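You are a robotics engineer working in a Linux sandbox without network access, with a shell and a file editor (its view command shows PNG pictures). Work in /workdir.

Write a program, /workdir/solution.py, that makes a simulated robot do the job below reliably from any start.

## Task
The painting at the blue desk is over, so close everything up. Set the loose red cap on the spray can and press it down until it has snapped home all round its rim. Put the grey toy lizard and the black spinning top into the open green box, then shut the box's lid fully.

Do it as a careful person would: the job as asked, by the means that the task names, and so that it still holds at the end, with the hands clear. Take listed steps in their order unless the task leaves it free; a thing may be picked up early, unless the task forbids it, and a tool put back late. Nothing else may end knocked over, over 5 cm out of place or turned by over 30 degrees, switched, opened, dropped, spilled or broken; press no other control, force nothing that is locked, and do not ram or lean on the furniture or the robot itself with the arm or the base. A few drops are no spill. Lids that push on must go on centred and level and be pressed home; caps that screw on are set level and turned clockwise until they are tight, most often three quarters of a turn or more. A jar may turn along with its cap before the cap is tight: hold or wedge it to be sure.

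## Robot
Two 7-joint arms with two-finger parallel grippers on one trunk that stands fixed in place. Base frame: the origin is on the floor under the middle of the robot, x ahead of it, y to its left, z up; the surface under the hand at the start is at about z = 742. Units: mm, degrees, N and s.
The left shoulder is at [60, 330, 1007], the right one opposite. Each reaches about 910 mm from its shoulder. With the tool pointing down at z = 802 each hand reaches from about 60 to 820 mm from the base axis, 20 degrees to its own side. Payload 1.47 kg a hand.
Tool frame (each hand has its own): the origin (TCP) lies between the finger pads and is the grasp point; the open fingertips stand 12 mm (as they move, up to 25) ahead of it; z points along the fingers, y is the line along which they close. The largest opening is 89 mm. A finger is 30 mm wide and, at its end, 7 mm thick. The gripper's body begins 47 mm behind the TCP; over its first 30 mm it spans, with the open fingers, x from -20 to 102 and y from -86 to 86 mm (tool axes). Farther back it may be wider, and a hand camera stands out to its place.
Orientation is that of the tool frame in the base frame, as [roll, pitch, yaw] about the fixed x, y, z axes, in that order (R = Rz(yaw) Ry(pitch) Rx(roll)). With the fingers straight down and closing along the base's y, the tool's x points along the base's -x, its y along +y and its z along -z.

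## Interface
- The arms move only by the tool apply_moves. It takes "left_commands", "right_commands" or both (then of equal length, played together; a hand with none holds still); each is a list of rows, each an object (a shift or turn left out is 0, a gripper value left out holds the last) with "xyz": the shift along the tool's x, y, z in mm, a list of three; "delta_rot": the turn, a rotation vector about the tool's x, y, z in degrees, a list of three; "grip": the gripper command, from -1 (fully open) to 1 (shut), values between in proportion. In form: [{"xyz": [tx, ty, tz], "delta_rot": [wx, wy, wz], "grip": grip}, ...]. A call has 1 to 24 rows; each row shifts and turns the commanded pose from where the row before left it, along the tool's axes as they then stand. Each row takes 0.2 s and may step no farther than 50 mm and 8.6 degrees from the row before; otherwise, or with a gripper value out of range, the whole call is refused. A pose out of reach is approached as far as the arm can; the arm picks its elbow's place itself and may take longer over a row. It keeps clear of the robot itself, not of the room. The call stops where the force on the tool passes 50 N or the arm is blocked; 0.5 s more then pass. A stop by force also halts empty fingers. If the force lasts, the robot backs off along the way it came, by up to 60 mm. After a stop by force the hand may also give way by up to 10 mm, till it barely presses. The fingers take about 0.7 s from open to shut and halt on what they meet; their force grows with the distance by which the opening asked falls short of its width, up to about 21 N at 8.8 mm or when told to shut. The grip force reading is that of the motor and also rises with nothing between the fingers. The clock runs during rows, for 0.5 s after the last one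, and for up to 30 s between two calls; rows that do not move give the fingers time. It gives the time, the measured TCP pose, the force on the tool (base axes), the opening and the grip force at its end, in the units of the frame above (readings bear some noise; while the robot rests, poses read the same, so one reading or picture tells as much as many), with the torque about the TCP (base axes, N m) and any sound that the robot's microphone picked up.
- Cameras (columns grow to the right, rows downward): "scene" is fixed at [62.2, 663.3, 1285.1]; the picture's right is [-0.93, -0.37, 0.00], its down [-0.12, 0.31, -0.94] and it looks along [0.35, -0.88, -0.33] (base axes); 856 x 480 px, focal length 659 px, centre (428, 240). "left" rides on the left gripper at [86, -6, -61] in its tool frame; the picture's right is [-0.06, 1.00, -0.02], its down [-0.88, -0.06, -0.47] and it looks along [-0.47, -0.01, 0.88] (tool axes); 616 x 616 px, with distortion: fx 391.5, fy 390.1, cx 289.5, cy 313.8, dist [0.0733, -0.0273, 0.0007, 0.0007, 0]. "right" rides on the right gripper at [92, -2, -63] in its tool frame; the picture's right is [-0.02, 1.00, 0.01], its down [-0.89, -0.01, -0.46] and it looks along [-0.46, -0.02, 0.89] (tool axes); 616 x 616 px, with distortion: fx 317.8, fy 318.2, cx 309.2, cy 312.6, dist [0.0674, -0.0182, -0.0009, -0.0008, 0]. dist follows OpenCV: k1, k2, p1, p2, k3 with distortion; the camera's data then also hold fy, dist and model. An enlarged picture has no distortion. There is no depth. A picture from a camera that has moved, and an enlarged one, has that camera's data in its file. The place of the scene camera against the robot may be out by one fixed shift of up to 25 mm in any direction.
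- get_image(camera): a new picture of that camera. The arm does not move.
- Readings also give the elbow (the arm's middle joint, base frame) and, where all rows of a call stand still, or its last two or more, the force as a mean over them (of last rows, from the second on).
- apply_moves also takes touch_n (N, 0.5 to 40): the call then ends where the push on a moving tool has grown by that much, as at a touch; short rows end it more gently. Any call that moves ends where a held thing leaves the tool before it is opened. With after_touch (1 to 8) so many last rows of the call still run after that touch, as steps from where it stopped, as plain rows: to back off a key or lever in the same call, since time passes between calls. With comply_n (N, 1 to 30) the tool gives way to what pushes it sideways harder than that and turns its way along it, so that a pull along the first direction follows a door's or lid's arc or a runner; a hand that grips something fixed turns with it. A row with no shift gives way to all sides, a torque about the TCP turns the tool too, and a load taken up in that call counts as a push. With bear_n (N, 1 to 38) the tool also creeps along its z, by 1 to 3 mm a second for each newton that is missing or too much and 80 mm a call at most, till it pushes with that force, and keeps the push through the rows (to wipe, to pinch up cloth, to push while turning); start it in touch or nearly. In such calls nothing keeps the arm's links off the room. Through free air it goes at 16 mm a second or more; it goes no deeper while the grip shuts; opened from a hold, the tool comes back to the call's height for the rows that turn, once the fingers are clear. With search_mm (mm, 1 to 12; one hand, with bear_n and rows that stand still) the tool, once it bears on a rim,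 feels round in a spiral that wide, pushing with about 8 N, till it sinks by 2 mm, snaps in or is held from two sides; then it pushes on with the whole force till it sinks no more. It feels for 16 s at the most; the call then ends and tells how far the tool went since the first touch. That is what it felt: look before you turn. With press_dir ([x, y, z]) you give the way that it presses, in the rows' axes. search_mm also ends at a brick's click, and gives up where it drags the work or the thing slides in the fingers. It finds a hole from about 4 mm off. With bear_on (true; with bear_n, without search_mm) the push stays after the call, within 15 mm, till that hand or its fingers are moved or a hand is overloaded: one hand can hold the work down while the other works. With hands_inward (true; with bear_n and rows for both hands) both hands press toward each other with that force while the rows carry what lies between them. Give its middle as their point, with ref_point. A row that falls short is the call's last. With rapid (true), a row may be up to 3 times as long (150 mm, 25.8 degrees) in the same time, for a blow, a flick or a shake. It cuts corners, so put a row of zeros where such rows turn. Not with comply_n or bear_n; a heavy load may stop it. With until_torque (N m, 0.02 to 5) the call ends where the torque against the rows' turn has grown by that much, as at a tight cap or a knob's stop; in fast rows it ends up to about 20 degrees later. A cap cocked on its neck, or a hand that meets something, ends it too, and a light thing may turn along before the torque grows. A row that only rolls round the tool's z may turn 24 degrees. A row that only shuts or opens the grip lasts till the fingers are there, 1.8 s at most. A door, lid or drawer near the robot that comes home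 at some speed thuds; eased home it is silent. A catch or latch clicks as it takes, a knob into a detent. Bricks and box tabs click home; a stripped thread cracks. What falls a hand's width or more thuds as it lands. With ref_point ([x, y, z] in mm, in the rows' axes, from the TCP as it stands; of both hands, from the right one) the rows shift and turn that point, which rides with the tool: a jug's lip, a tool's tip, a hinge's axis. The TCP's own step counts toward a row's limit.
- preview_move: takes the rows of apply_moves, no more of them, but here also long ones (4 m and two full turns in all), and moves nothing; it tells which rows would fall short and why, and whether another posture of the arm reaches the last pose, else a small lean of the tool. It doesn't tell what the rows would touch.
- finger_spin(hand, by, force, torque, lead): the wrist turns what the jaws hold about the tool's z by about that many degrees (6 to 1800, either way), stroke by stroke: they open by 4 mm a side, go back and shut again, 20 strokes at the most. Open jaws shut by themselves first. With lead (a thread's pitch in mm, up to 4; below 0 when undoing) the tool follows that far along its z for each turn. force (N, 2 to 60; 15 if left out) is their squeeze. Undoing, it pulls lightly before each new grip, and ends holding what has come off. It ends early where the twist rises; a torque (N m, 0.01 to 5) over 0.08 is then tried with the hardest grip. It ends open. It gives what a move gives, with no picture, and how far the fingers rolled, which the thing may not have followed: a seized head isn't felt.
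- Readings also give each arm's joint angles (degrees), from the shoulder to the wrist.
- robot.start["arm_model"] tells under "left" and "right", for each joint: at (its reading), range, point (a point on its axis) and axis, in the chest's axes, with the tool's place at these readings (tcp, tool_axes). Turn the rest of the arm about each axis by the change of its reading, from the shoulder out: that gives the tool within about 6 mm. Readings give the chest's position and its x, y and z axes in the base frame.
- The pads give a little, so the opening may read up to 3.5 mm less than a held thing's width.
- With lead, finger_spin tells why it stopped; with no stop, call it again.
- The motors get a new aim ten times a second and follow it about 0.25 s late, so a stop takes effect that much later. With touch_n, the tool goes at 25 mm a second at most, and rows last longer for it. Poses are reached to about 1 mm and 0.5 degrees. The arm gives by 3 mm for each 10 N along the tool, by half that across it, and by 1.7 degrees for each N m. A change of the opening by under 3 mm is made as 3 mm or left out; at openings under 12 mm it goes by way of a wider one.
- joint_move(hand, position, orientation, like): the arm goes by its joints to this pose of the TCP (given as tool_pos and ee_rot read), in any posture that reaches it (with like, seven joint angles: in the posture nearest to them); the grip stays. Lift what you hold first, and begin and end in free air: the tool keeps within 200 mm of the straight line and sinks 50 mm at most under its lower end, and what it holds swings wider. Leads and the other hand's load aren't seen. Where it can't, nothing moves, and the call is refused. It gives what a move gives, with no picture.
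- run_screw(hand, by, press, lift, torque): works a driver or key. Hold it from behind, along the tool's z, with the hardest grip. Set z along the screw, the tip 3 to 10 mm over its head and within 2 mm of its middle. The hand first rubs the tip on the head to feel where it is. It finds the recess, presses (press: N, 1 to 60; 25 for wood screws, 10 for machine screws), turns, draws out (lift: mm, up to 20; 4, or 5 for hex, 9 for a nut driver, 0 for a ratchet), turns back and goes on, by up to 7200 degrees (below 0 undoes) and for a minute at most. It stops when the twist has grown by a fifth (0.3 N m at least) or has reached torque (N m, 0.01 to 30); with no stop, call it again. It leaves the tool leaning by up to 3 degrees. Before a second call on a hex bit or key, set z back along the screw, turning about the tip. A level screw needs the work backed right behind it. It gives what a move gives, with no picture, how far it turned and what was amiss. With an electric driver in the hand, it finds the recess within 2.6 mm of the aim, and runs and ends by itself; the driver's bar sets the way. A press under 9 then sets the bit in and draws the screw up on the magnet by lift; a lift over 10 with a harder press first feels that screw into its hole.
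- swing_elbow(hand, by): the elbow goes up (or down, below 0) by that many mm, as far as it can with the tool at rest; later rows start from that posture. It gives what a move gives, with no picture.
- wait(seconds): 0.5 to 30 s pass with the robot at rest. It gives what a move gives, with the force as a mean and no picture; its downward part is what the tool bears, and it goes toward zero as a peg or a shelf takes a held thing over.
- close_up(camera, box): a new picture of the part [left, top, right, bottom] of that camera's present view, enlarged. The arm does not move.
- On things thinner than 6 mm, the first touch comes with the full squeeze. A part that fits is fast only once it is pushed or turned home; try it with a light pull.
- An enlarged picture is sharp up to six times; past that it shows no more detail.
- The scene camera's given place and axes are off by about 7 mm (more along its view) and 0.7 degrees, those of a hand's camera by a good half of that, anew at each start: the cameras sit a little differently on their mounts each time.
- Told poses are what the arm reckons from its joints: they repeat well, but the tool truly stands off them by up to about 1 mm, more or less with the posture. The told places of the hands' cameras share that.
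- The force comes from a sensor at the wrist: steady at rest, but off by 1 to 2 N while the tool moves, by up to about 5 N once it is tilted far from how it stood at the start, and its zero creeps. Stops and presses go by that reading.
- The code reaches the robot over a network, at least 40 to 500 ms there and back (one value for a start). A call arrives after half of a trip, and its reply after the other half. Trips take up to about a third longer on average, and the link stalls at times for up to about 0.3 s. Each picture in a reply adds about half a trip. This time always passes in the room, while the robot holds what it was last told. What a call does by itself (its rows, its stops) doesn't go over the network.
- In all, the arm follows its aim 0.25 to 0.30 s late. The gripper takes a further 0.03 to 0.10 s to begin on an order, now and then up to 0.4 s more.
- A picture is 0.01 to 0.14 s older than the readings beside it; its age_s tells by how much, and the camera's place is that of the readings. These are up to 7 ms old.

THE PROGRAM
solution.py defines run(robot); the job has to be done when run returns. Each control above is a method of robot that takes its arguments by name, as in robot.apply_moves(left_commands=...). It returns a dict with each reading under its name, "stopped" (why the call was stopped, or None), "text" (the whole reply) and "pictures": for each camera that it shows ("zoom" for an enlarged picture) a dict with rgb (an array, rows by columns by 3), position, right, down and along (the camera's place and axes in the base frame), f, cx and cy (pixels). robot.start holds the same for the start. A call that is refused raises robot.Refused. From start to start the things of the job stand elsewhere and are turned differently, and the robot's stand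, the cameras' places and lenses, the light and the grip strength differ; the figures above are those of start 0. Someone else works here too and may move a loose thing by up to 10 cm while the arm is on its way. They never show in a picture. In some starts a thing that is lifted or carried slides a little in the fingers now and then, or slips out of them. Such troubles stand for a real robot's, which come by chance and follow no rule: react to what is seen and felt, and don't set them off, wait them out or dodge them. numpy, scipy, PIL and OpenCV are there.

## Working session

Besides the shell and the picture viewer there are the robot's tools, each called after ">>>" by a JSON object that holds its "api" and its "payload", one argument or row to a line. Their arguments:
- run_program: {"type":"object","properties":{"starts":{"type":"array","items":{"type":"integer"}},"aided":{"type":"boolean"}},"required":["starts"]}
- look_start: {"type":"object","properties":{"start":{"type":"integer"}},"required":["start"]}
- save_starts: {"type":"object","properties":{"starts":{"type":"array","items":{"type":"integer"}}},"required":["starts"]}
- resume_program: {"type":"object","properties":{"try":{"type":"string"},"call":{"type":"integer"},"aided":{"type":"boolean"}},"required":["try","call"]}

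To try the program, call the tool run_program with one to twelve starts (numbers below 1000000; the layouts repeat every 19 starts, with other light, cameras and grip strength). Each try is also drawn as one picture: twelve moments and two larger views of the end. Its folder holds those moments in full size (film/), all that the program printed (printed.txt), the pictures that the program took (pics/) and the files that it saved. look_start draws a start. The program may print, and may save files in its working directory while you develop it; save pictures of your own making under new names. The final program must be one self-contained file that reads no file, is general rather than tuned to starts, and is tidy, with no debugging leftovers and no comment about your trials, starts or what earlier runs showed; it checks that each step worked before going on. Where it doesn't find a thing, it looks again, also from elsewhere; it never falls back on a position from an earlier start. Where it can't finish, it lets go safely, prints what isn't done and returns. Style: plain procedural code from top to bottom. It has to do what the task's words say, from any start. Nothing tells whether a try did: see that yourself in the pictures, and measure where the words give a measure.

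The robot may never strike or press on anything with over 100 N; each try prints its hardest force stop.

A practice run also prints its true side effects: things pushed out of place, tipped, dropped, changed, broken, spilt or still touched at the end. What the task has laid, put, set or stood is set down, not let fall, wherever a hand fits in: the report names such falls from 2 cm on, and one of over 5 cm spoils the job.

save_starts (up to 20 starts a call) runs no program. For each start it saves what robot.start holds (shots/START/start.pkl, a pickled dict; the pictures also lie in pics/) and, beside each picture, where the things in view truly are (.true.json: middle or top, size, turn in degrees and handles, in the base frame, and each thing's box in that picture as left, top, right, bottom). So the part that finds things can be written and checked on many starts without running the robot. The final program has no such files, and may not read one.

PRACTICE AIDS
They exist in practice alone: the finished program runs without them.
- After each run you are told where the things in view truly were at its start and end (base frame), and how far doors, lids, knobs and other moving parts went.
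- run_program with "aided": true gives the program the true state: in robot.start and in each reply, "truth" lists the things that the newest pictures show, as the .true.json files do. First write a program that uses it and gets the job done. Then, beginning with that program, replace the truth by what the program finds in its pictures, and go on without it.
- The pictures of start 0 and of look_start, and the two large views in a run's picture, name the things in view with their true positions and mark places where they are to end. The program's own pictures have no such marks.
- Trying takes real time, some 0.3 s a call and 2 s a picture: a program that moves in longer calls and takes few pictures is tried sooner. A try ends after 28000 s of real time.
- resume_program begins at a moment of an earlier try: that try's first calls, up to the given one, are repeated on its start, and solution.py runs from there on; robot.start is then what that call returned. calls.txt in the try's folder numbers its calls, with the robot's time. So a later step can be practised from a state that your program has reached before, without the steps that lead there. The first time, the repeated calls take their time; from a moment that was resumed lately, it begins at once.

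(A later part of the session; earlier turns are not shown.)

```bash
cd /workdir && cat src/c_things.py
```

```text
# ---------------------------------------------------------------- finding the things
# The models of the cap and the can are in units of their diameter, the others in mm.

CAP_TOP = 0.39 * UP  # from its middle
CAN_HEIGHT = 2.7
CAN_SEAT = 2.62 * UP  # from the can's foot to the middle of its cap
AROUND = np.array([heading(angle) for angle in range(0, 360, 10)])
CAP = np.concatenate([radius * AROUND + height * UP for radius, height in (
    (0.495, 0), (0.487, 0.69), (0.481, 0.72), (0.464, 0.746), (0.438, 0.764), (0.407, 0.77),
    (0.2, 0.78))]) - CAP_TOP
BEADS = np.array([(25.6, -0.5, -2.2, 7.8), (13.6, -3.9, 0.2, 7.9), (3.3, -3.5, -1, 7.3),
                  (-7.1, 0.7, -1.5, 6.2), (-17.7, 3.9, -2.8, 5.8), (-28.8, 3, -3.6, 5.2)])
LEGS = (14.9, -7.1)


def cap_outline(eye):
    rays = CAP - eye
    ahead, *sideways = np.linalg.svd(rays.mean(0)[None])[2]
    flat = rays @ np.transpose(sideways) / (rays @ ahead)[:, None] * np.linalg.norm(eye)
    hull = cv2.convexHull(np.float32(flat), returnPoints=False)[:, 0]
    return np.concatenate([dashed(CAP[a], CAP[b], int(12 * np.linalg.norm(flat[a] - flat[b]) + 0.7))
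                           for a, b in zip(hull, np.roll(hull, 1))])


def lizard_outline(eye):
    """The lizard is a row of beads with two rods for legs; its x points to the head."""
    sideways = np.linalg.svd([eye])[2][1:]
    flank = 2.6 * unit(np.cross(eye, [0, 1, 0]))
    dashes = np.concatenate(
        [centre + ring(radius, 0, range(0, 360, 24))[..., :2] @ sideways for *centre, radius in BEADS]
        + [dashed((x, -19, -2), (x, 19, -2), 12) + side * flank for x in LEGS for side in (-1, 1)])
    apart = np.linalg.norm((dashes[:, :1] - BEADS[:, :3]) @ sideways.T, axis=2)
    return dashes[np.all(apart > BEADS[:, 3] - 0.1, axis=1)]


def can_outline(eye):
    facing = bearing(eye)
    half = np.degrees(np.arccos(min(0.49 / np.hypot(*eye[:2]), 1)))
    dashes = [ring(*at) for at in ((0.475, 2.225), (0.383, 2.355), (0.243, 2.49), (0.125, 2.66))]
    if half > 45:
        dashes += [ring(0.49, height, facing + np.linspace(-half, half, 8)) for height in (0.05, 1.98)]
        dashes += [dashed(0.2 * UP, 2 * UP, 12) + 0.49 * heading(facing + s * half) for s in (-1, 1)]
    return np.concatenate(dashes)


def box_outline(eye):
    """The box's x points to its hinge. Its rim slopes down toward the front."""
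    outer, inner = (np.array([(front, -side, low), (28, -side, 118), (back, -side, 118),
                              (back, side, 118), (28, side, 118), (front, side, low),
                              (front, -side, low)])
                    for front, back, side, low in ((-56.2, 51.2, 78.7, 65), (-53.6, 48.7, 75.1, 66.6)))
    dashes = [dashed(rim[k], rim[k + 1], count)
              for rim in (outer, inner) for k, count in enumerate((8, 2, 8, 2, 8, 8))]
    for ends, faces_eye in (([0, 2], eye[1] < -85), ([2, 3], eye[0] > 60),
                            ([3, 5], eye[1] > 85), ([5, 6], eye[0] < -60)):
        if faces_eye:
            tops, feet = outer[ends], outer[ends] * [1, 1, 0]
            dashes += [dashed(*feet, 10), dashed(tops[0], feet[0], 4), dashed(tops[1], feet[1], 4)]
    return np.concatenate(dashes)


def top_outline(eye):
    """The top is a disc round the origin, with a stem and a small foot below it."""
    facing, side = bearing(eye), 1 if eye[2] > 0 else -1
    under = np.concatenate([ring(11, -39.5, range(0, 360, 45))] + [
        dashed(-10 * UP, -34 * UP, 4) + 4.6 * heading(facing + turn) for turn in (-90, 90)])
    crossing = under[:, 0] + (eye - under[:, 0]) * under[:, 0, 2:] / (under[:, 0, 2:] - eye[2])
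    shown = (np.linalg.norm(crossing, axis=1) > 27) | (side < 0)
    return np.r_[ring(24.3, 3.2 * side, range(0, 360, 10)),
                 ring(24.3, -3.2 * side, facing + np.linspace(-75, 75, 12)), under[shown]]


def search_cap(views, desk, mount, fallen):
    """It stands on its rim; once fallen, it may also lie any way up, or hang on the can."""
    low, high = CAN_AREA
    places = lattice([*low, desk + 25], [*high, desk + 170], [8, 8, 145])
    place = most_coloured(views, RED, places, 45 * CAP[::7])
    guesses = [upright(place, 0, diameter) for diameter in (60, 64, 68, 72)]
    if fallen:
        guesses += [np.r_[place, lean * heading(angle)[:2], 0, 65] for lean, apart
                    in ((18, 60), (36, 30), (90, 15)) for angle in range(0, 360, apart)]
    cap, shares = seek_outline(views, cap_outline, guesses, lattice([-15, -15, -18], [15, 15, 18], 3),
                               [3, 3, 4, 6 * fallen, 6 * fallen, 0, 3], None if fallen else mount)
    face = placed(cap, np.r_[0.2 * AROUND, 0.35 * AROUND] + CAP_TOP)
    reds = [seen_in(view, cv2.GaussianBlur(view.rgb[..., RED], (0, 0), 1), face) for view in views]
    uneven = np.std(reds, 1) / (np.mean(reds, 1) + 1)
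    if lean_of(cap) < 25 and np.median(uneven[np.argsort(shares)[-3:]]) > 0.12:
        cap[3:5] = 180, 0  # that is not its even top but its shaded hollow
        cap, shares = fit_outline(views, cap_outline, cap, [3, 3, 4, 0, 0, 0, 2])
    red = [seen_in(view, coloured(view, RED), placed(cap, 0.7 * CAP)).mean() for view in views]
    return cap, shares * red


def search_can(views, desk, diameter):
    """The red band under the can's dome narrows the search."""
    places = lattice(*np.c_[CAN_AREA, [desk, desk]], 3)
    score = 0
    for view in views:
        band = places + diameter * (0.5 * unit((view.place - places) * [1, 1, 0]) + 2.1 * UP)
        score = score + seen_in(view, ndimage.maximum_filter(coloured(view, RED), 21), band)
    guesses = [upright(places.mean(0) + rise * UP, 0, diameter) for rise in (-5, 0, 5)]
    shifts = places[score >= score.max() / 3] - places.mean(0)
    return seek_outline(views, can_outline, guesses, shifts, [4, 4, 4, 0, 0, 0, 1])


def search_box(views, desk, mount=None):
    places = lattice([230, -400, desk], [600, 100, desk], 10)
    place = most_coloured(views, GREEN, places, lattice([-45, -75, 10], [45, 75, 70], 30))
    guesses = [upright(place, yaw, 1.01) for yaw in range(-30, 31, 4)]
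    shifts = lattice([-36, -36, 0], [36, 36, 0], 3)
    return seek_outline(views, box_outline, guesses, shifts, [4, 4, 1, 0, 0, 3, 0.03], mount)


def search_top(views, low, high, desk, fallen):
    """It stands on its foot; once fallen, it may also lie on its disc or on both its rims."""
    guesses = [upright([0, 0, desk + 44])]
    if fallen:
        guesses += [np.r_[0, 0, desk + 4, 180, 0, 0, 1]]
        guesses += [np.r_[0, 0, desk + 24, 71 * heading(a)[:2], 0, 1] for a in range(0, 360, 15)]
    shifts = lattice([*low, 0], [*high, 0], 4)
    return seek_outline(views, top_outline, guesses, shifts, [4, 4, 3, 6 * fallen, 6 * fallen, 0, 0])


def lizard_stencil(yaw, flip, step):
    """The lizard from above, as plan_of would show it: a row of beads with two pairs of legs."""
    grid = lattice([-48, -48], [48, 48], step)
    along, across = (grid @ np.c_[heading(yaw), flip * heading(yaw + 90)][:2]).T
    beads = [np.hypot(along - x, across - y) - radius for x, y, _, radius in BEADS]
    legs = [np.maximum(np.abs(along - x) - 2.7, np.abs(across) - 19.7) for x in LEGS]
    outside = np.min(beads + legs, 0).reshape(96 // step + 1, -1)
    return np.float32(np.clip(0.5 - outside / 2.5, 0, 1)), np.float32(outside < 7)


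def plan_of(view, low, high, height, step):
    """The picture's red light, laid out flat at that height: grey is bright in it, blue is not."""
    points = lattice([*low, height], [*high, height], step)
    points = points.reshape(len(np.unique(points[:, 0])), -1, 3)
    red = cv2.GaussianBlur(np.log(np.float32(view.rgb[..., RED]) + 20), (0, 0), 0.7 * step)
    return cv2.remap(red - red.mean(), np.float32(project(view, points)), None, cv2.INTER_LINEAR)


def match_lizard(views, low, high, height, step, turns):
    """The place and turn at which the stencil correlates best with the views."""
    plans = [plan_of(view, np.subtract(low, 48), np.add(high, 48), height, step) for view in views]
    best = (-1, None, None)
    for yaw, flip in turns:
        body, near = lizard_stencil(yaw, flip, step)
        near /= near.sum()
        body = (body - body[near > 0].mean()) / body[near > 0].std() * near
        scores = []
        for plan in plans:
            alike, mean, square = (cv2.matchTemplate(image, weights, cv2.TM_CCORR) for image, weights
                                   in ((plan, body), (plan, near), (plan ** 2, near)))
            scores.append(alike / np.sqrt(np.abs(square - mean ** 2) + 0.003))
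        total = np.sum(np.maximum(scores, 0) ** 6, 0)
        row, column = np.unravel_index(total.argmax(), total.shape)
        if total.max() > best[0]:
            place = np.r_[np.add(low, step * np.array([row, column])), height]
            lizard = np.r_[place, 90 * (1 - flip) * heading(yaw)[:2], yaw, 1]
            best = total.max(), lizard, np.array(scores)[:, row, column]
    return best[1:]


def search_lizard(views, low, high, height):
    """It lies on its belly or on its back. The black one is darker than the desk: no match."""
    rough, _ = match_lizard(views, low, high, height, 2, product(range(0, 360, 10), (1, -1)))
    turns = product(rough[5] + np.r_[-10:11:2, 170:191:2], (1, -1))
    return match_lizard(views, rough[:2] - 12, rough[:2] + 12, height, 1, turns)


def bare_desk(view):
    """Where a picture shows the cap or the desk, which is blue, wide and free of edges.
    The hand's wide open fingers and thin dark leads are left out."""
    shade = cv2.GaussianBlur(np.log(np.float32(view.rgb) + 20), (0, 0), 1.2)
    steep = np.linalg.norm(np.gradient(shade, axis=(0, 1)), axis=(0, 3))
    steep /= np.percentile(steep, 30)
    even = ~ndimage.binary_propagation(steep > 8, mask=steep > 3.2)
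    tips = [(15, 0, 16), (-15, -41, 12), (-15, 41, 12), (0, 0, -35)]
    (_, high), (left, _), (right, _), (_, low) = np.int32(
        project(view, view.pose[:3] + tips @ axes_of(view.pose).T))
    even[high:, :left] = even[high:, right:] = even[low:] = False

    patches, count = ndimage.label(ndimage.minimum_filter(even, 5))
    blue = ndimage.mean(shade[..., BLUE] - shade[..., :BLUE].max(2), patches, range(count + 1))
    sizes = np.bincount(patches[patches > 0]) * (blue > 0.1)
    bare = ndimage.maximum_filter((sizes > sizes.max() / 5)[patches], 9)
    bare |= ndimage.maximum_filter(coloured(view, RED), 13)
    return bare & ~ndimage.maximum_filter(ndimage.black_tophat(shade.mean(2), 11) > 0.17, 6)


def hidden(views, points):
    """The points that things may fill, as no view looks through them onto the bare desk."""
    return np.all([seen_in(view, view.bare, points) == 0 for view in views], 0)


def floor_covered(view, box):
    """The area in square cm over which grey things hide the box's green floor."""
    red, green, blue = cv2.split(cv2.GaussianBlur(np.float32(view.rgb), (0, 0), 1))
    greenness = (green - (red + blue) / 2) / (green + 10)
    floor = seen_in(view, greenness, placed(box, lattice([-48, -70, 6], [44, 70, 6], 1)))
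    return np.sum(floor < 0.5 * np.percentile(floor, 70)) / 100


OUTLINES = {'cap': cap_outline, 'can': can_outline, 'box': box_outline,
            'lizard': lizard_outline, 'top': top_outline}
```

```bash
cd /workdir && cat src/d_hands.py
```

```text
# ---------------------------------------------------------------- looking and handling

def look(job, hand):
    """A view from a hand's camera, once the arm has settled."""
    note(job, job.robot.wait(seconds=0.7))
    picture = job.robot.get_image(camera=hand)['pictures'][hand]
    return view_of(picture, present(job, hand), job.mount[hand])


def survey(job, hand, poses):
    """Views from these poses, or from beside them in a later attempt, with open fingers."""
    aside = np.sin(-2 * job.attempt) * np.array([35, 0, 0, 0, 0, -12])
    views = []
    for pose in poses:
        move(job, hand, pose + aside)
        if not views:
            grip(job, hand, FULL_OPENING)
        views.append(look(job, hand))
    if hand == 'right':
        tuck_elbow(job)
    if not job.mount[hand].any():
        job.mount[hand] = find_mount(views)
    for view in views:
        view.bare = bare_desk(remount(view, job.mount[hand]))
    return views


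def look_down_on(job, name, toy):
    """A view from straight over a toy, which shows best how much room there is round it."""
    view, = survey(job, 'right', [aloft(job, pose_at(toy[:3] + [0, 60, 0], 90, -22))])
    outline = placed(toy, OUTLINES[name](relative(toy, view.place))[:, 0])
    shape = cv2.fillConvexPoly(np.zeros(view.bare.shape),
                               cv2.convexHull(np.int32(project(view, outline))), 1)
    view.bare |= ndimage.maximum_filter(shape, 11) > 0
    return view


def found(name, thing, shares, least=0.45):
    """Accept what a search gives only if two views agree with it."""
    if np.sort(shares)[-2] < least:
        raise Trouble(f'the {name} is not found')
    return thing


def confirm(job, hand, name, thing):
    """A new view, which has to show the thing where it is thought to be."""
    view = look(job, hand)
    _, shares = fit_outline([view], OUTLINES[name], thing, [2, 2, 1, 0, 0, 1, 0], tries=8)
    if shares[0] < 0.3:
        raise Trouble(f'the {name} is not where it should be')
    return view


def aloft(job, pose):
    """The pose lifted clear of the things, but under the ceiling that slopes down on the right."""
    clear = np.clip(1245 + 0.72 * pose[1], job.desk + 140, job.desk + 290)
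    return at_height(pose, max(pose[2], clear))


def hand_points(opening):
    """Points along the outer edges of a hand and its camera, in the tool's frame."""
    tip, half = tip_reach(opening), opening / 2
    side, camera = (np.linspace(corners[:-1], corners[1:], 6).reshape(-1, 3) for corners in (
        [(16, half + 8, tip), (16, half + 15, tip - 40), (8, 58.5 + 0.65 * half, tip - 78),
         (21, 52, -52), (32, 50, -140), (36, 36, -250), (56, 18, -130), (56, 18, -90), (21, 18, -49)],
        [(72, 20, -66), (110, 20, -58), (110, 20, -95), (56, 18, -130)]))
    points = np.r_[side, side * [-1, 1, 1], camera]
    return np.r_[points, points * [1, -1, 1]]


def in_can_or_box(job, points):
    x, y, z = relative(job.can, points).T
    can = (np.hypot(x, y) < np.minimum(0.5, 2.85 - z)) & (z < CAN_HEIGHT)
    x, y, z = relative(job.box, points).T
    return can | (np.abs(x) < 57) & (np.abs(y) < 80) & (z < np.where(x < 28, 101 + 0.63 * x, 240))


def clearest(job, grasps, views=()):
    """Of grasps (pose, width, dislike), one that has not failed and keeps the hand away from the
    can and the box and, given views, from whatever else stands beside or beyond the thing."""
    corner = np.r_[grasps[0][0][:2] - 200, job.desk]
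    steps = lattice([0, 0, 0], [400, 400, 300], 5)
    unseen = hidden(views, corner + steps) & (steps[:, 0] > 140) & (steps[:, 2] < 150) & bool(views)
    dangers = []
    for block, margin, weight in ((in_can_or_box(job, corner + steps), 12, 8), (unseen, 20, 1.4)):
        block = np.flip(np.cumsum(np.flip(block.reshape(81, 81, -1)), 2)) > 0  # and all below
        room = 5 * (ndimage.distance_transform_edt(~block) - ndimage.distance_transform_edt(block))
        dangers.append(weight * np.maximum(margin - room, 0))

    def cost(grasp):
        pose, width, dislike = grasp
        cells = (pose[:3] + hand_points(width + 12) @ axes_of(pose).T - corner).T / 5
        near = sum(np.linalg.norm(ndimage.map_coordinates(danger, cells, order=1))
                   for danger in dangers)
        failed = sum(np.exp(-np.sum(((pose - other) / [8, 8, 8, 12, 12, 25]) ** 2))
                     for other in job.failed)
        return dislike + near + 100 * failed

    return min(grasps, key=cost)[:2]


def pick_up(job, hand, name, thing, views, grasp, width, spread, mount=None):
    """Come down round a thing, looking again on the way, and take hold of it.
    Give the thing as the close views show it."""
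    job.failed.append(grasp)  # till it has worked
    move(job, hand, aloft(job, grasp))
    if hand == 'right':
        tuck_elbow(job)
    opening = max(width + PLAY[name], 25)
    grip(job, hand, opening)
    for height in (105, 45):
        if feel(job, hand, shifted(grasp, height * UP), step=8) > 6:
            raise Trouble(f'the way down to the {name} is blocked')
        views = views + [confirm(job, hand, name, thing)]
        grasp_on_thing = relative(thing, grasp[:3])
        thing, _ = fit_outline(views, OUTLINES[name], thing, spread, mount, tries=12)
        grasp = np.r_[placed(thing, grasp_on_thing), grasp[3:]]
    move(job, hand, shifted(grasp, 40 * UP), exact=True)

    beyond = 5 if name == 'lizard' else 0  # it is so flat that the fingers feel for the desk
    if feel(job, hand, shifted(grasp, -beyond * UP), force=3, step=3) > beyond + 4.5:
        raise Trouble(f'the fingers do not get round the {name}')
    confirm(job, hand, name, thing)

    job.held = grip(job, hand, width - 12, gently=True)
    if abs(job.held - width) > 4.5:
        grip(job, hand, opening, gently=True)
        raise Trouble(f'the fingers have missed the {name}')
    job.failed.pop()
    job.holder, job.trail = hand, [present(job, hand)]
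    return thing


def carry(job, hand, *poses, exact=False):
    """Move calmly with a thing in the hand, and remember the way."""
    job.trail += poses
    move(job, hand, *poses, step=20, exact=exact)
    if not holds(job, hand):
        raise Trouble('the hand has lost its hold')


def holds(job, hand):
    return job.holder == hand and job.read[hand + '_grip_width'] > job.held - 6


def let_go(job, hand, play):
    job.holder = None
    grip(job, hand, job.held + play, gently=True)


def back_off(job, hand):
    """Put back what the hand still holds, by the way it came, and lift the hand clear."""
    if holds(job, hand):
        places = (job.trail - present(job, hand))[:, :3]
        far, legs = (np.linalg.norm(ways, axis=1) for ways in (places, np.diff(places, axis=0)))
        passed = np.argmin(far[:-1] + far[1:] - legs)
        move(job, hand, *job.trail[passed:0:-1], shifted(job.trail[0], 30 * UP), step=20)
        feel(job, hand, job.trail[0], force=3)
        let_go(job, hand, 8)
    elif job.holder == hand:
        job.holder = None
    move(job, hand, aloft(job, present(job, hand)), step=20)
```

```bash
cd /workdir && cat src/e_task.py; cat src/z_dbg.py
```

```text
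# ---------------------------------------------------------------- the cap

def slant_of(cap, grasp):
    """Where the cap's open end points: at 0 toward the wrist, at 90 toward the camera."""
    x, _, z = axes_of(cap)[:, 2] @ axes_of(grasp)
    return np.degrees(np.arctan2(x, -z))


def cap_grasps(cap):
    """Across its diameter or, upside down, by its wall. A toppled cap's top has to stay free."""
    diameter, axis = cap[6], -axes_of(cap)[:, 2]
    depth, yaws = 5, range(-20, 240, 8)
    if abs(axis[2]) < 0.97:
        depth, yaws = 9, np.clip((bearing(axis) + np.array([38, 218])) % 360 - 38, -25, 308)
    spans = [(0, diameter, 0)]
    if axis[2] < -0.97:
        spans += [(side * (diameter / 2 - 3), 7, 20) for side in (-1, 1)]
    grasps = []
    for (aside, width, dislike), yaw, pitch in product(spans, yaws, range(-30, 31, 10)):
        place = placed(upright(cap[:3], yaw), [-pitch / 6, aside, tip_reach(width) - depth])
        pose = pose_at(place, yaw, pitch)
        if lean_of(cap) < TOPPLED or -75 < slant_of(cap, pose) < 105:
            grasps.append((pose, width, dislike + abs(yaw - 10) / 15 + (pitch - 7) ** 2 / 60))
    return grasps


def pick_up_cap(job, views, cap):
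    """Take the cap and begin to lift it, drawing it out from under what may overhang it."""
    grasp, width = clearest(job, cap_grasps(cap), views)
    if job.cap_lifted:
        cap = pick_up(job, 'left', 'cap', cap, views, grasp, width, [2, 2, 2, 3, 3, 0, 1])
    else:
        cap = pick_up(job, 'left', 'cap', cap, views, grasp, width, [2, 2, 2, 0, 0, 0, 2],
                      job.mount['left'])
        job.cap_lifted, job.desk = True, cap[2] - cap[6] * CAP_TOP[2]
        job.can, _ = fit_outline(views, can_outline, at_height(job.can, job.desk),
                                 [3, 3, 1, 0, 0, 0, 1])
    grasp = present(job, 'left')
    away = -2 * AROUND[hidden(views, cap[:3] + 0.8 * cap[6] * AROUND + 105 * UP)].sum(0)
    lifts = [(shifted(grasp, share * away + 60 * UP), width, -15 * share) for share in (0, 0.5, 1)]
    carry(job, 'left', clearest(job, lifts)[0])
    return moved(cap, grasp, present(job, 'left'))


def cap_in_hand(view, cap, grasp):
    """Where a view shows the held cap, which may have slid since it was taken."""
    cap, shares = seek_outline([view], cap_outline, [moved(cap, grasp, view.pose)],
                               lattice([-10] * 3, [10] * 3, 1), [2, 2, 2, 3, 3, 0, 0])
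    if shares[0] < 0.35:
        raise Trouble('the cap is not seen in the fingers')
    return cap


def set_cap_on_can(job, hand, cap):
    grasp = present(job, hand)
    over = moved(grasp, cap, upright(placed(job.can, CAN_HEIGHT * UP + CAP_TOP) + 14 * UP, cap[5]))
    carry(job, hand, at_height(grasp, over[2]), over)
    view = confirm(job, hand, 'can', job.can)
    job.can, _ = fit_outline([view], can_outline, job.can, [3, 3, 0, 0, 0, 0, 0])
    cap = cap_in_hand(view, cap, grasp)
    seated = moved(view.pose, cap, upright(placed(job.can, CAN_SEAT), cap[5]))
    carry(job, hand, at_height(seated, over[2]), exact=True)
    if feel(job, hand, shifted(seated, -10 * UP), force=3, step=2.5) > 18:
        raise Trouble('the cap does not go down over the can')
    press(job, hand, 28, 'snap')
    let_go(job, hand, 14)


def hand_cap_over(job, cap):
    """Turn a fallen cap upright: offer it top first to the right hand, which takes it to the can."""
    grasp = present(job, 'left')
    slant, place = slant_of(cap, grasp), [380, 20, job.desk + 340]
    offer = pose_at(place, 90, -90 - slant) if slant < 40 else pose_at(place, 270, 90 - slant)
    carry(job, 'left', at_height(grasp, job.desk + 280), offer)
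    cap = cap_in_hand(look(job, 'left'), cap, grasp)

    take = pose_at(placed(cap, 0.6 * CAP_TOP), 0, roll=90)
    survey(job, 'right', [pose_at([330, -300, 1030], 30), pose_at([360, -200, 1070], 10, roll=45),
                          shifted(take, [0, -130, 0])])
    grip(job, 'right', cap[6] + PLAY['cap'])
    move(job, 'right', shifted(take, [0, -45, 0]), exact=True)
    if feel(job, 'right', take, force=3, step=3) > 6 or not holds(job, 'left'):
        raise Trouble('the right hand does not get round the cap')
    held = grip(job, 'right', cap[6] - 12, gently=True)
    let_go(job, 'left', 20)
    job.holder, job.held, job.trail = 'right', held, job.trail[:3]
    move(job, 'left', shifted(offer, [0, 70, 0]), pose_at([330, 380, 1100], 60))
    carry(job, 'right', pose_at(job.can[:3] + 300 * UP, 60))
    tuck_elbow(job, 35)
    return moved(cap, take, present(job, 'right'))


def press_cap_home(job):
    """Press on the cap with shut fingers: in its middle, then round its rim."""
    cap = shifted(job.can, job.can[6] * CAN_SEAT)
    touch = pose_at(placed(cap, CAP_TOP) + tip_reach(0) * UP, 20)
    here = present(job, 'left')
    move(job, 'left', at_height(here, max(here[2], touch[2] + 20)), shifted(touch, 65 * UP))
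    confirm(job, 'left', 'cap', cap)
    grip(job, 'left', 0)
    for offset in [np.zeros(3)] + [0.22 * cap[6] * heading(angle) for angle in (20, 110, 200, 290)]:
        above = shifted(touch, offset + 14 * UP)
        move(job, 'left', above)
        if not 3 < feel(job, 'left', shifted(above, -24 * UP), force=3, step=2) < 18:
            raise Trouble('the cap does not sit on the can')
        press(job, 'left', 36, 'snap')
        move(job, 'left', above)
    move(job, 'left', shifted(touch, 65 * UP))
    grip(job, 'left', FULL_OPENING)
    confirm(job, 'left', 'cap', cap)
    if 'snap' not in job.heard:
        raise Trouble('the cap has not snapped home')


def cap_the_can(job):
    poses = [pose_at([385, 160, 1075], 0), pose_at([455, 140, 1065], 10, -22)]
    poses += [pose_at([385, 90, 1075], yaw) for yaw in (10, 57, 104, 151)]
    toward_can = 0.7 * min(job.can[1] - 90, 40) if job.cap_lifted else 0
    views = survey(job, 'left', [shifted(pose, [0, toward_can, 0]) for pose in poses])
    cap = found('cap', *search_cap(views, job.desk, job.mount['left'], fallen=job.cap_lifted))
    if not job.cap_lifted:
        job.desk = cap[2] - cap[6] * CAP_TOP[2]
    on_can = job.cap_lifted and np.hypot(*(cap - job.can)[:2]) < 40
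    if not on_can:
        job.can = found('can', *search_can(views, job.desk, cap[6]))
    if not on_can or lean_of(cap) > 5:
        job.box, _ = search_box(views, job.desk)
        cap = pick_up_cap(job, views, cap)
        if lean_of(cap) < TOPPLED:
            set_cap_on_can(job, 'left', cap)
        else:
            try:
                set_cap_on_can(job, 'right', hand_cap_over(job, cap))
            finally:
                if lean_of(present(job, 'right')) > 60 and not holds(job, 'right'):
                    move(job, 'right', shifted(present(job, 'right'), [0, -80, 0]))
                back_off(job, 'right')
                park_right_hand(job)
    press_cap_home(job)


# ---------------------------------------------------------------- the toys and the box

def box_pose(job, ahead, left, height, pitch=0, roll=0, turn=27):
    """A pose counted from the middle of the box's foot, ahead toward its hinge."""
    yaw = job.box[5]
    place = job.box[:3] + ahead * heading(yaw) + left * heading(yaw + 90) + height * UP
    return pose_at(place, yaw, pitch, roll, turn)


def find_box(job, all_round=False):
    """Views from all round also put the turn of the camera's mount right."""
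    poses = [pose_at([380, -170, 1055], yaw) for yaw in ((149, 106, 63, 20) if all_round else (50,))]
    poses += [pose_at([380, -240, 1055], 15), pose_at([450, -220, 1045], 20, -22)]
    views = survey(job, 'right', poses)
    job.box = found('box', *search_box(views, job.desk, job.mount['right'] if all_round else None))
    return views


def look_at_box(job):
    move(job, 'right', box_pose(job, -45, 0, 285, 5), box_pose(job, -10, 0, 280, -15))
    grip(job, 'right', FULL_OPENING)
    return confirm(job, 'right', 'box', job.box)


def pick_up_lizard(job, views):
    """Take it by the ends of its legs, or where there is no room for that, by tail or head."""
    lizard = found('lizard', *search_lizard(views, *TOY_AREA, job.desk + 4))
    grasps = []
    for along, width, dislike in ((14, 40, 0), (-7, 40, 10), (24, 40, 15),
                                  (-28.5, 12, 20), (35, 15, 25), (-17, 40, 30)):
        place = at_height(placed(lizard, [along, 0, 0]), job.desk + tip_reach(width))
        for yaw in np.arange((lizard[5] + 20) % 180 - 20, 215, 180):
            pose = in_reach('right', pose_at(place, yaw))
            uneven = width * abs(axes_of(pose)[2, 1])  # one fingertip stands higher
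            grasps.append((pose, width, dislike + abs(yaw - 105) / 20 + 8 * uneven ** 2))
    return pick_up(job, 'right', 'lizard', lizard, views, *clearest(job, grasps),
                   [3, 3, 4, 8, 8, 3, 0.01])


def pick_up_top(job, views):
    """Take it across its disc, or by its foot if that is uppermost."""
    top = found('top', *search_top(views, *TOY_AREA, job.desk, fallen=job.attempt > 0))
    axis = -axes_of(top)[:, 2]
    width, middle = (22, placed(top, -37 * UP)) if axis[2] < -0.85 else (50, top[:3])
    place = middle + (tip_reach(width) - 11) * UP
    yaws = range(-15, 200, 15) if abs(axis[2]) > 0.85 else [(bearing(axis) - 5) % 180 + 5]
    grasps = [(pose_at(place, yaw, 10), width, abs(yaw - 70) / 10) for yaw in yaws]
    top = pick_up(job, 'right', 'top', top, views, *clearest(job, grasps), [3, 3, 3, 2, 2, 0, 0.01])
    return np.r_[placed(top, -12 * UP), top[3:]]


def put_in_box(job, toy, side):
    """Carry a toy low to the box, slip it in under the open lid, and set it down on that side."""
    grasp = present(job, 'right')
    behind, hang = (grasp - toy[:6])[:3] @ heading(grasp[5]), grasp[2] - job.desk
    if grasp[0] > job.box[0] + 90:
        lane = job.box[1] - 190  # over the free desk on the box's right
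        carry(job, 'right', at_height(grasp, job.desk + 100),
              pose_at([grasp[0] - 75, lane, job.desk + 100], 75, 10),
              pose_at([job.box[0] + 20, lane, grasp[2] + 35], 40, 10))
    else:
        carry(job, 'right', at_height(grasp, job.desk + 180))
    tuck_elbow(job)
    beside, before, entry, inside = (
        box_pose(job, ahead + 0.4 * behind, left, height, pitch + 0.2 * behind, 8.5 * side)
        for ahead, left, height, pitch in ((-28, -170, hang + 114, 22), (-28, 7 * side, hang + 114, 22),
                                           (-11, 7 * side, 120, 22),
                                           (-1, 15 * side, max(hang - 5, 41), 13.5)))
    carry(job, 'right', beside, before)
    confirm(job, 'right', 'box', job.box)
    try:
        feel(job, 'right', entry, inside)
        if present(job, 'right')[2] - hang > job.desk + 32:
            raise Trouble('the way into the box is blocked')
        let_go(job, 'right', 7)
    finally:
        move(job, 'right', entry, before, step=15)


def stow(job, pick_up_toy, side):
    views = find_box(job)
    covered = floor_covered(look_at_box(job), job.box)
    if job.attempt == 0 or covered < job.covered + 3:
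        move(job, 'right', box_pose(job, -30, -100, 285))
        tuck_elbow(job)
        views += survey(job, 'right', [
            pose_at([340, -335, 1000], 45, -20), pose_at([400, -345, 995], 15, -15),
            pose_at([480, -340, 995], 5, 8), pose_at([610, -350, 995], 20, -15),
            pose_at([640, -335, 1010], 90, -22)])
        put_in_box(job, pick_up_toy(job, views), side)
        covered = floor_covered(look_at_box(job), job.box)
        if covered < job.covered + 3:
            raise Trouble('the toy is not seen in the box')
    job.covered = covered


def shut_lid(job):
    """Draw the lid down with shut fingers, round its hinge, and press its front till it clicks."""
    find_box(job)
    scale = job.box[6]
    arc = [box_pose(job, 50 * scale + 17 - radius * np.cos(np.radians(angle)), 0,
                    122 * scale + 24 + radius * np.sin(np.radians(angle)))
           for angle, radius in zip(range(100, -1, -10), [92] * 9 + [100] * 2)]
    move(job, 'right', at_height(arc[0], job.desk + 295))
    grip(job, 'right', 0)
    if feel(job, 'right', arc[0]) > 15:
        raise Trouble('the fingers do not get behind the lid')
    above = box_pose(job, -40 * scale, 0, 140 * scale)
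    move(job, 'right', *arc[1:], above, step=10)
    if not 5 < feel(job, 'right', shifted(above, -40 * UP), force=3, step=2) < 30:
        raise Trouble('the lid does not lie on the box')
    press(job, 'right', 36, 'click')
    move(job, 'right', above)
    view = look_at_box(job)
    opening = placed(job.box, lattice([-30, -50, 100], [20, 50, 100], 5))
    if 'click' not in job.heard or seen_in(view, coloured(view, GREEN), opening).mean() > 0.5:
        raise Trouble('the lid has not clicked shut')


# ---------------------------------------------------------------- the job

def get_ready(job):
    unwind(job, 'right')
    unwind(job, 'left')
    park_right_hand(job)


def park_right_hand(job):
    tuck_elbow(job, 50)
    move(job, 'right', pose_at([310, -260, 1060], 20), pose_at([330, -400, 955], 40))
    tuck_elbow(job, 45)


def change_hands(job):
    move(job, 'left', at_height(present(job, 'left'), 1080), pose_at([330, 300, 1080], 30))
    move(job, 'right', pose_at([330, -280, 1045], 80))
    tuck_elbow(job, 65)
    find_box(job, all_round=True)


def went_well(job, step, *arguments):
    try:
        step(job, *arguments)
    except (Trouble, job.robot.Refused) as trouble:
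        print(f'{step.__name__}: {trouble}')
        return False
    return True


def persist(job, hand, step, *arguments):
    """Attempt a step till it has worked, backing off after each trouble."""
    for attempt in range(ATTEMPTS):
        job.attempt = attempt
        if went_well(job, step, *arguments):
            return True
        if not (went_well(job, back_off, hand) or went_well(job, back_off, hand)):
            break
    return False


def run(robot):
    job = SimpleNamespace(robot=robot, read=dict(robot.start), heard='', attempt=0,
                          mount={'left': np.zeros(6), 'right': np.zeros(6)},
                          desk=ROUGH_DESK, can=None, box=None, covered=0.0,
                          cap_lifted=False, holder=None, held=0.0, trail=[], failed=[])
    steps = [('parking the right hand', 'right', get_ready),
             ('capping the spray can', 'left', cap_the_can),
             ('finding the box', 'right', change_hands),
             ('putting the grey lizard into the box', 'right', stow, pick_up_lizard, 1),
             ('putting the spinning top into the box', 'right', stow, pick_up_top, -1),
             ('shutting the box', 'right', shut_lid)]
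    for number, (_, *step) in enumerate(steps):
        if not persist(job, *step):
            print('Not done:', '; '.join(name for name, *_ in steps[number:]))
            return
    print('Done: the can is capped, both toys are in the box, and its lid is shut.')


import pickle as _pk, traceback as _tb, sys as _sys
np.set_printoptions(precision=1, suppress=True, linewidth=200)
T = {}; META = []; NCALL = [0]; LOG = []
def brief(n):
    t = T.get(n)
    return t and ' '.join(str(int(x)) for x in t['centre']) + ''.join(f' {k[0]}{t[k]:g}' for k in ('tilt', 'yaw', 'now') if k in t)
def _take(r):
    L = r.get('truth') or []
    for t in L:
        n = t['name']
        if n == 'toy lizard':
            both = [u for u in L if u['name'] == n]
            if len(both) == 2 and 'black' not in T: n = 'grey' if t['centre'][0] == max(u['centre'][0] for u in both) else 'black'
            elif 'black' in T: n = 'black' if np.linalg.norm(np.subtract(t['centre'], T['black']['centre'])) < 10 else 'grey'
            else: continue
        T[n] = t
class _Spy:
    def __init__(s, robot):
        s.r = robot; s.start = {k: v for k, v in robot.start.items() if k != 'truth'}; s.Refused = robot.Refused; _take(robot.start); s.last = {}
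    def call(s, name, kw):
        f = _sys._getframe(); chain = {}
        while f: chain[f.f_code.co_name] = f.f_locals; f = f.f_back
        if name == 'apply_moves' and 'carry' in chain:
            thing = 'cap' if 'cap_the_can' in chain else chain['stow']['pick_up_toy'].__name__[8:]
            key = chain['carry']['hand'] + '_commands'; rows = kw[key]; w = chain['carry']['job'].held
            if DROP.get(thing) and (thing != 'cap' or 'set_cap_on_can' in chain and key[0] == 'l'):
                k = DROP[thing][0]; DROP[thing][0] -= len(rows)
                if k < len(rows):
                    DROP[thing].pop(0); rows[k]['grip'] = 1 - 2 * (w + 7) / 88.7
                    s.r.apply_moves(**{key: rows[:k + 3]}); NCALL[0] += 1
                    r = s.r.apply_moves(**{key: [{}, {}, {}, {'grip': 1 - 2 * (w - 12) / 88.7}]}); r['stopped'] = 'forced: the held thing left the tool'; print('  forced')
                    return r
        return getattr(s.r, name)(**kw)
    def __getattr__(s, name):
        def f(**kw):
            r = s.call(name, kw); NCALL[0] += 1; _take(r); r.pop('truth', None)
            h = kw.get('hand') or kw.get('camera') or ('left' if 'left_commands' in kw else 'right')
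            line = f'{NCALL[0]} {name} {h} '
            if h + '_tool_pos' in r and name != 'wait':
                line += f"t{r.get('clock')} {r[h+'_tool_pos']} {r[h+'_ee_rot']} w{r[h+'_grip_width']} F{r[h+'_wrist_force']} q{[int(x) for x in r[h+'_joint angles']]} e{[int(x) for x in r[h+'_elbow']]} {(r['stopped'] or '')[:40]}"
            line += f" {r.get('heard') or ''}"
            for n in ('lid', 'spray can', 'grey', 'black', 'spinning top', 'green parts box', 'green parts box lid', 'nozzle tray', 'black tray', 'relief picture'):
                b = brief(n)
                if b != s.last.get(n): line += f' | {n}: {b}'; s.last[n] = b
            if name != 'wait' or len(line) > 20: LOG.append(line)
            return r
        return f
_run, _look, _found, _fit, _seek, _feel, _press, _clearest, _covered = run, look, found, fit_outline, seek_outline, feel, press, clearest, floor_covered
OUT = []
def print(*a):
    OUT.append(' '.join(str(x) for x in a)); LOG.append('## ' + OUT[-1])
def _who(k): return _sys._getframe(k + 1).f_code.co_name
def look(job, hand):
    v = _look(job, hand); tag = _who(2) + (':' + _sys._getframe(1).f_locals['name'] if _who(1) == 'confirm' else '')
    META.append(dict(hand=hand, tag=tag, pose=v.pose, width=job.read[hand + '_grip_width'], truth=dict(T), call=NCALL[0], mount=job.mount[hand].copy(), desk=job.desk, box=job.box, can=job.can,
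                     thing=_sys._getframe(1).f_locals.get('thing')))
    return v
def found(name, thing, shares, *a):
    print('  found', name, thing, np.int32(shares * 100)); return _found(name, thing, shares, *a)
def fit_outline(views, outline, guess, *a, **k):
    t, q = _fit(views, outline, guess, *a, **k)
    if _who(1) == 'confirm': print('  conf', _who(2), outline.__name__[:-8], (t - guess)[:3], int(q[0] * 100))
    return t, q
def seek_outline(views, outline, guesses, *a, **k):
    t, q = _seek(views, outline, guesses, *a, **k)
    if _who(1) == 'cap_in_hand': print('  held', (t - guesses[0])[:5], int(q[0] * 100))
    return t, q
def feel(job, hand, *a, **k):
    d = _feel(job, hand, *a, **k)
    if d > 2.5: print('  feel', _who(1), round(d, 1))
    return d
def press(job, hand, *a):
    z = present(job, hand)[2]; n = len(job.heard); _press(job, hand, *a); print('  press', round(z - job.desk, 1), round(present(job, hand)[2] - z, 1), job.heard[n:])
def clearest(*a):
    g = _clearest(*a)
    if len(a[1]) == 3 and _who(1) == 'pick_up_cap' and a[1][0][2] == 0: print('  lift', (g[0] - a[1][0][0])[:2], (a[1][2][0] - a[1][0][0])[:2])
    else: print('  grasp', g[0], round(g[1], 1))
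    return g
def floor_covered(*a):
    c = _covered(*a); print('  covered', c); return c
DROP = {}
FORCE = dict(lizard=[(2, 34)] * 2, top=[(1, 30)] * 2); ONLY_CAP = False
_change = change_hands
def change_hands(job):
    if ONLY_CAP: raise StopIteration
    _change(job)
def run(robot):
    rng = np.random.default_rng(int(robot.start['pictures']['left']['rgb'].sum()))
    DROP.update({k: [int(rng.integers(*x)) for x in v] for k, v in FORCE.items()}); LOG.append(str(DROP))
    try: _run(_Spy(robot))
    except StopIteration: print('Done: cap')
    except Exception: print(_tb.format_exc()[-900:])
    finally:
        open('out.txt', 'w').write('\n'.join(OUT) + '\n'); open('log.txt', 'w').write('\n'.join(LOG) + '\n'); _pk.dump(META, open('meta.pkl', 'wb'))
```

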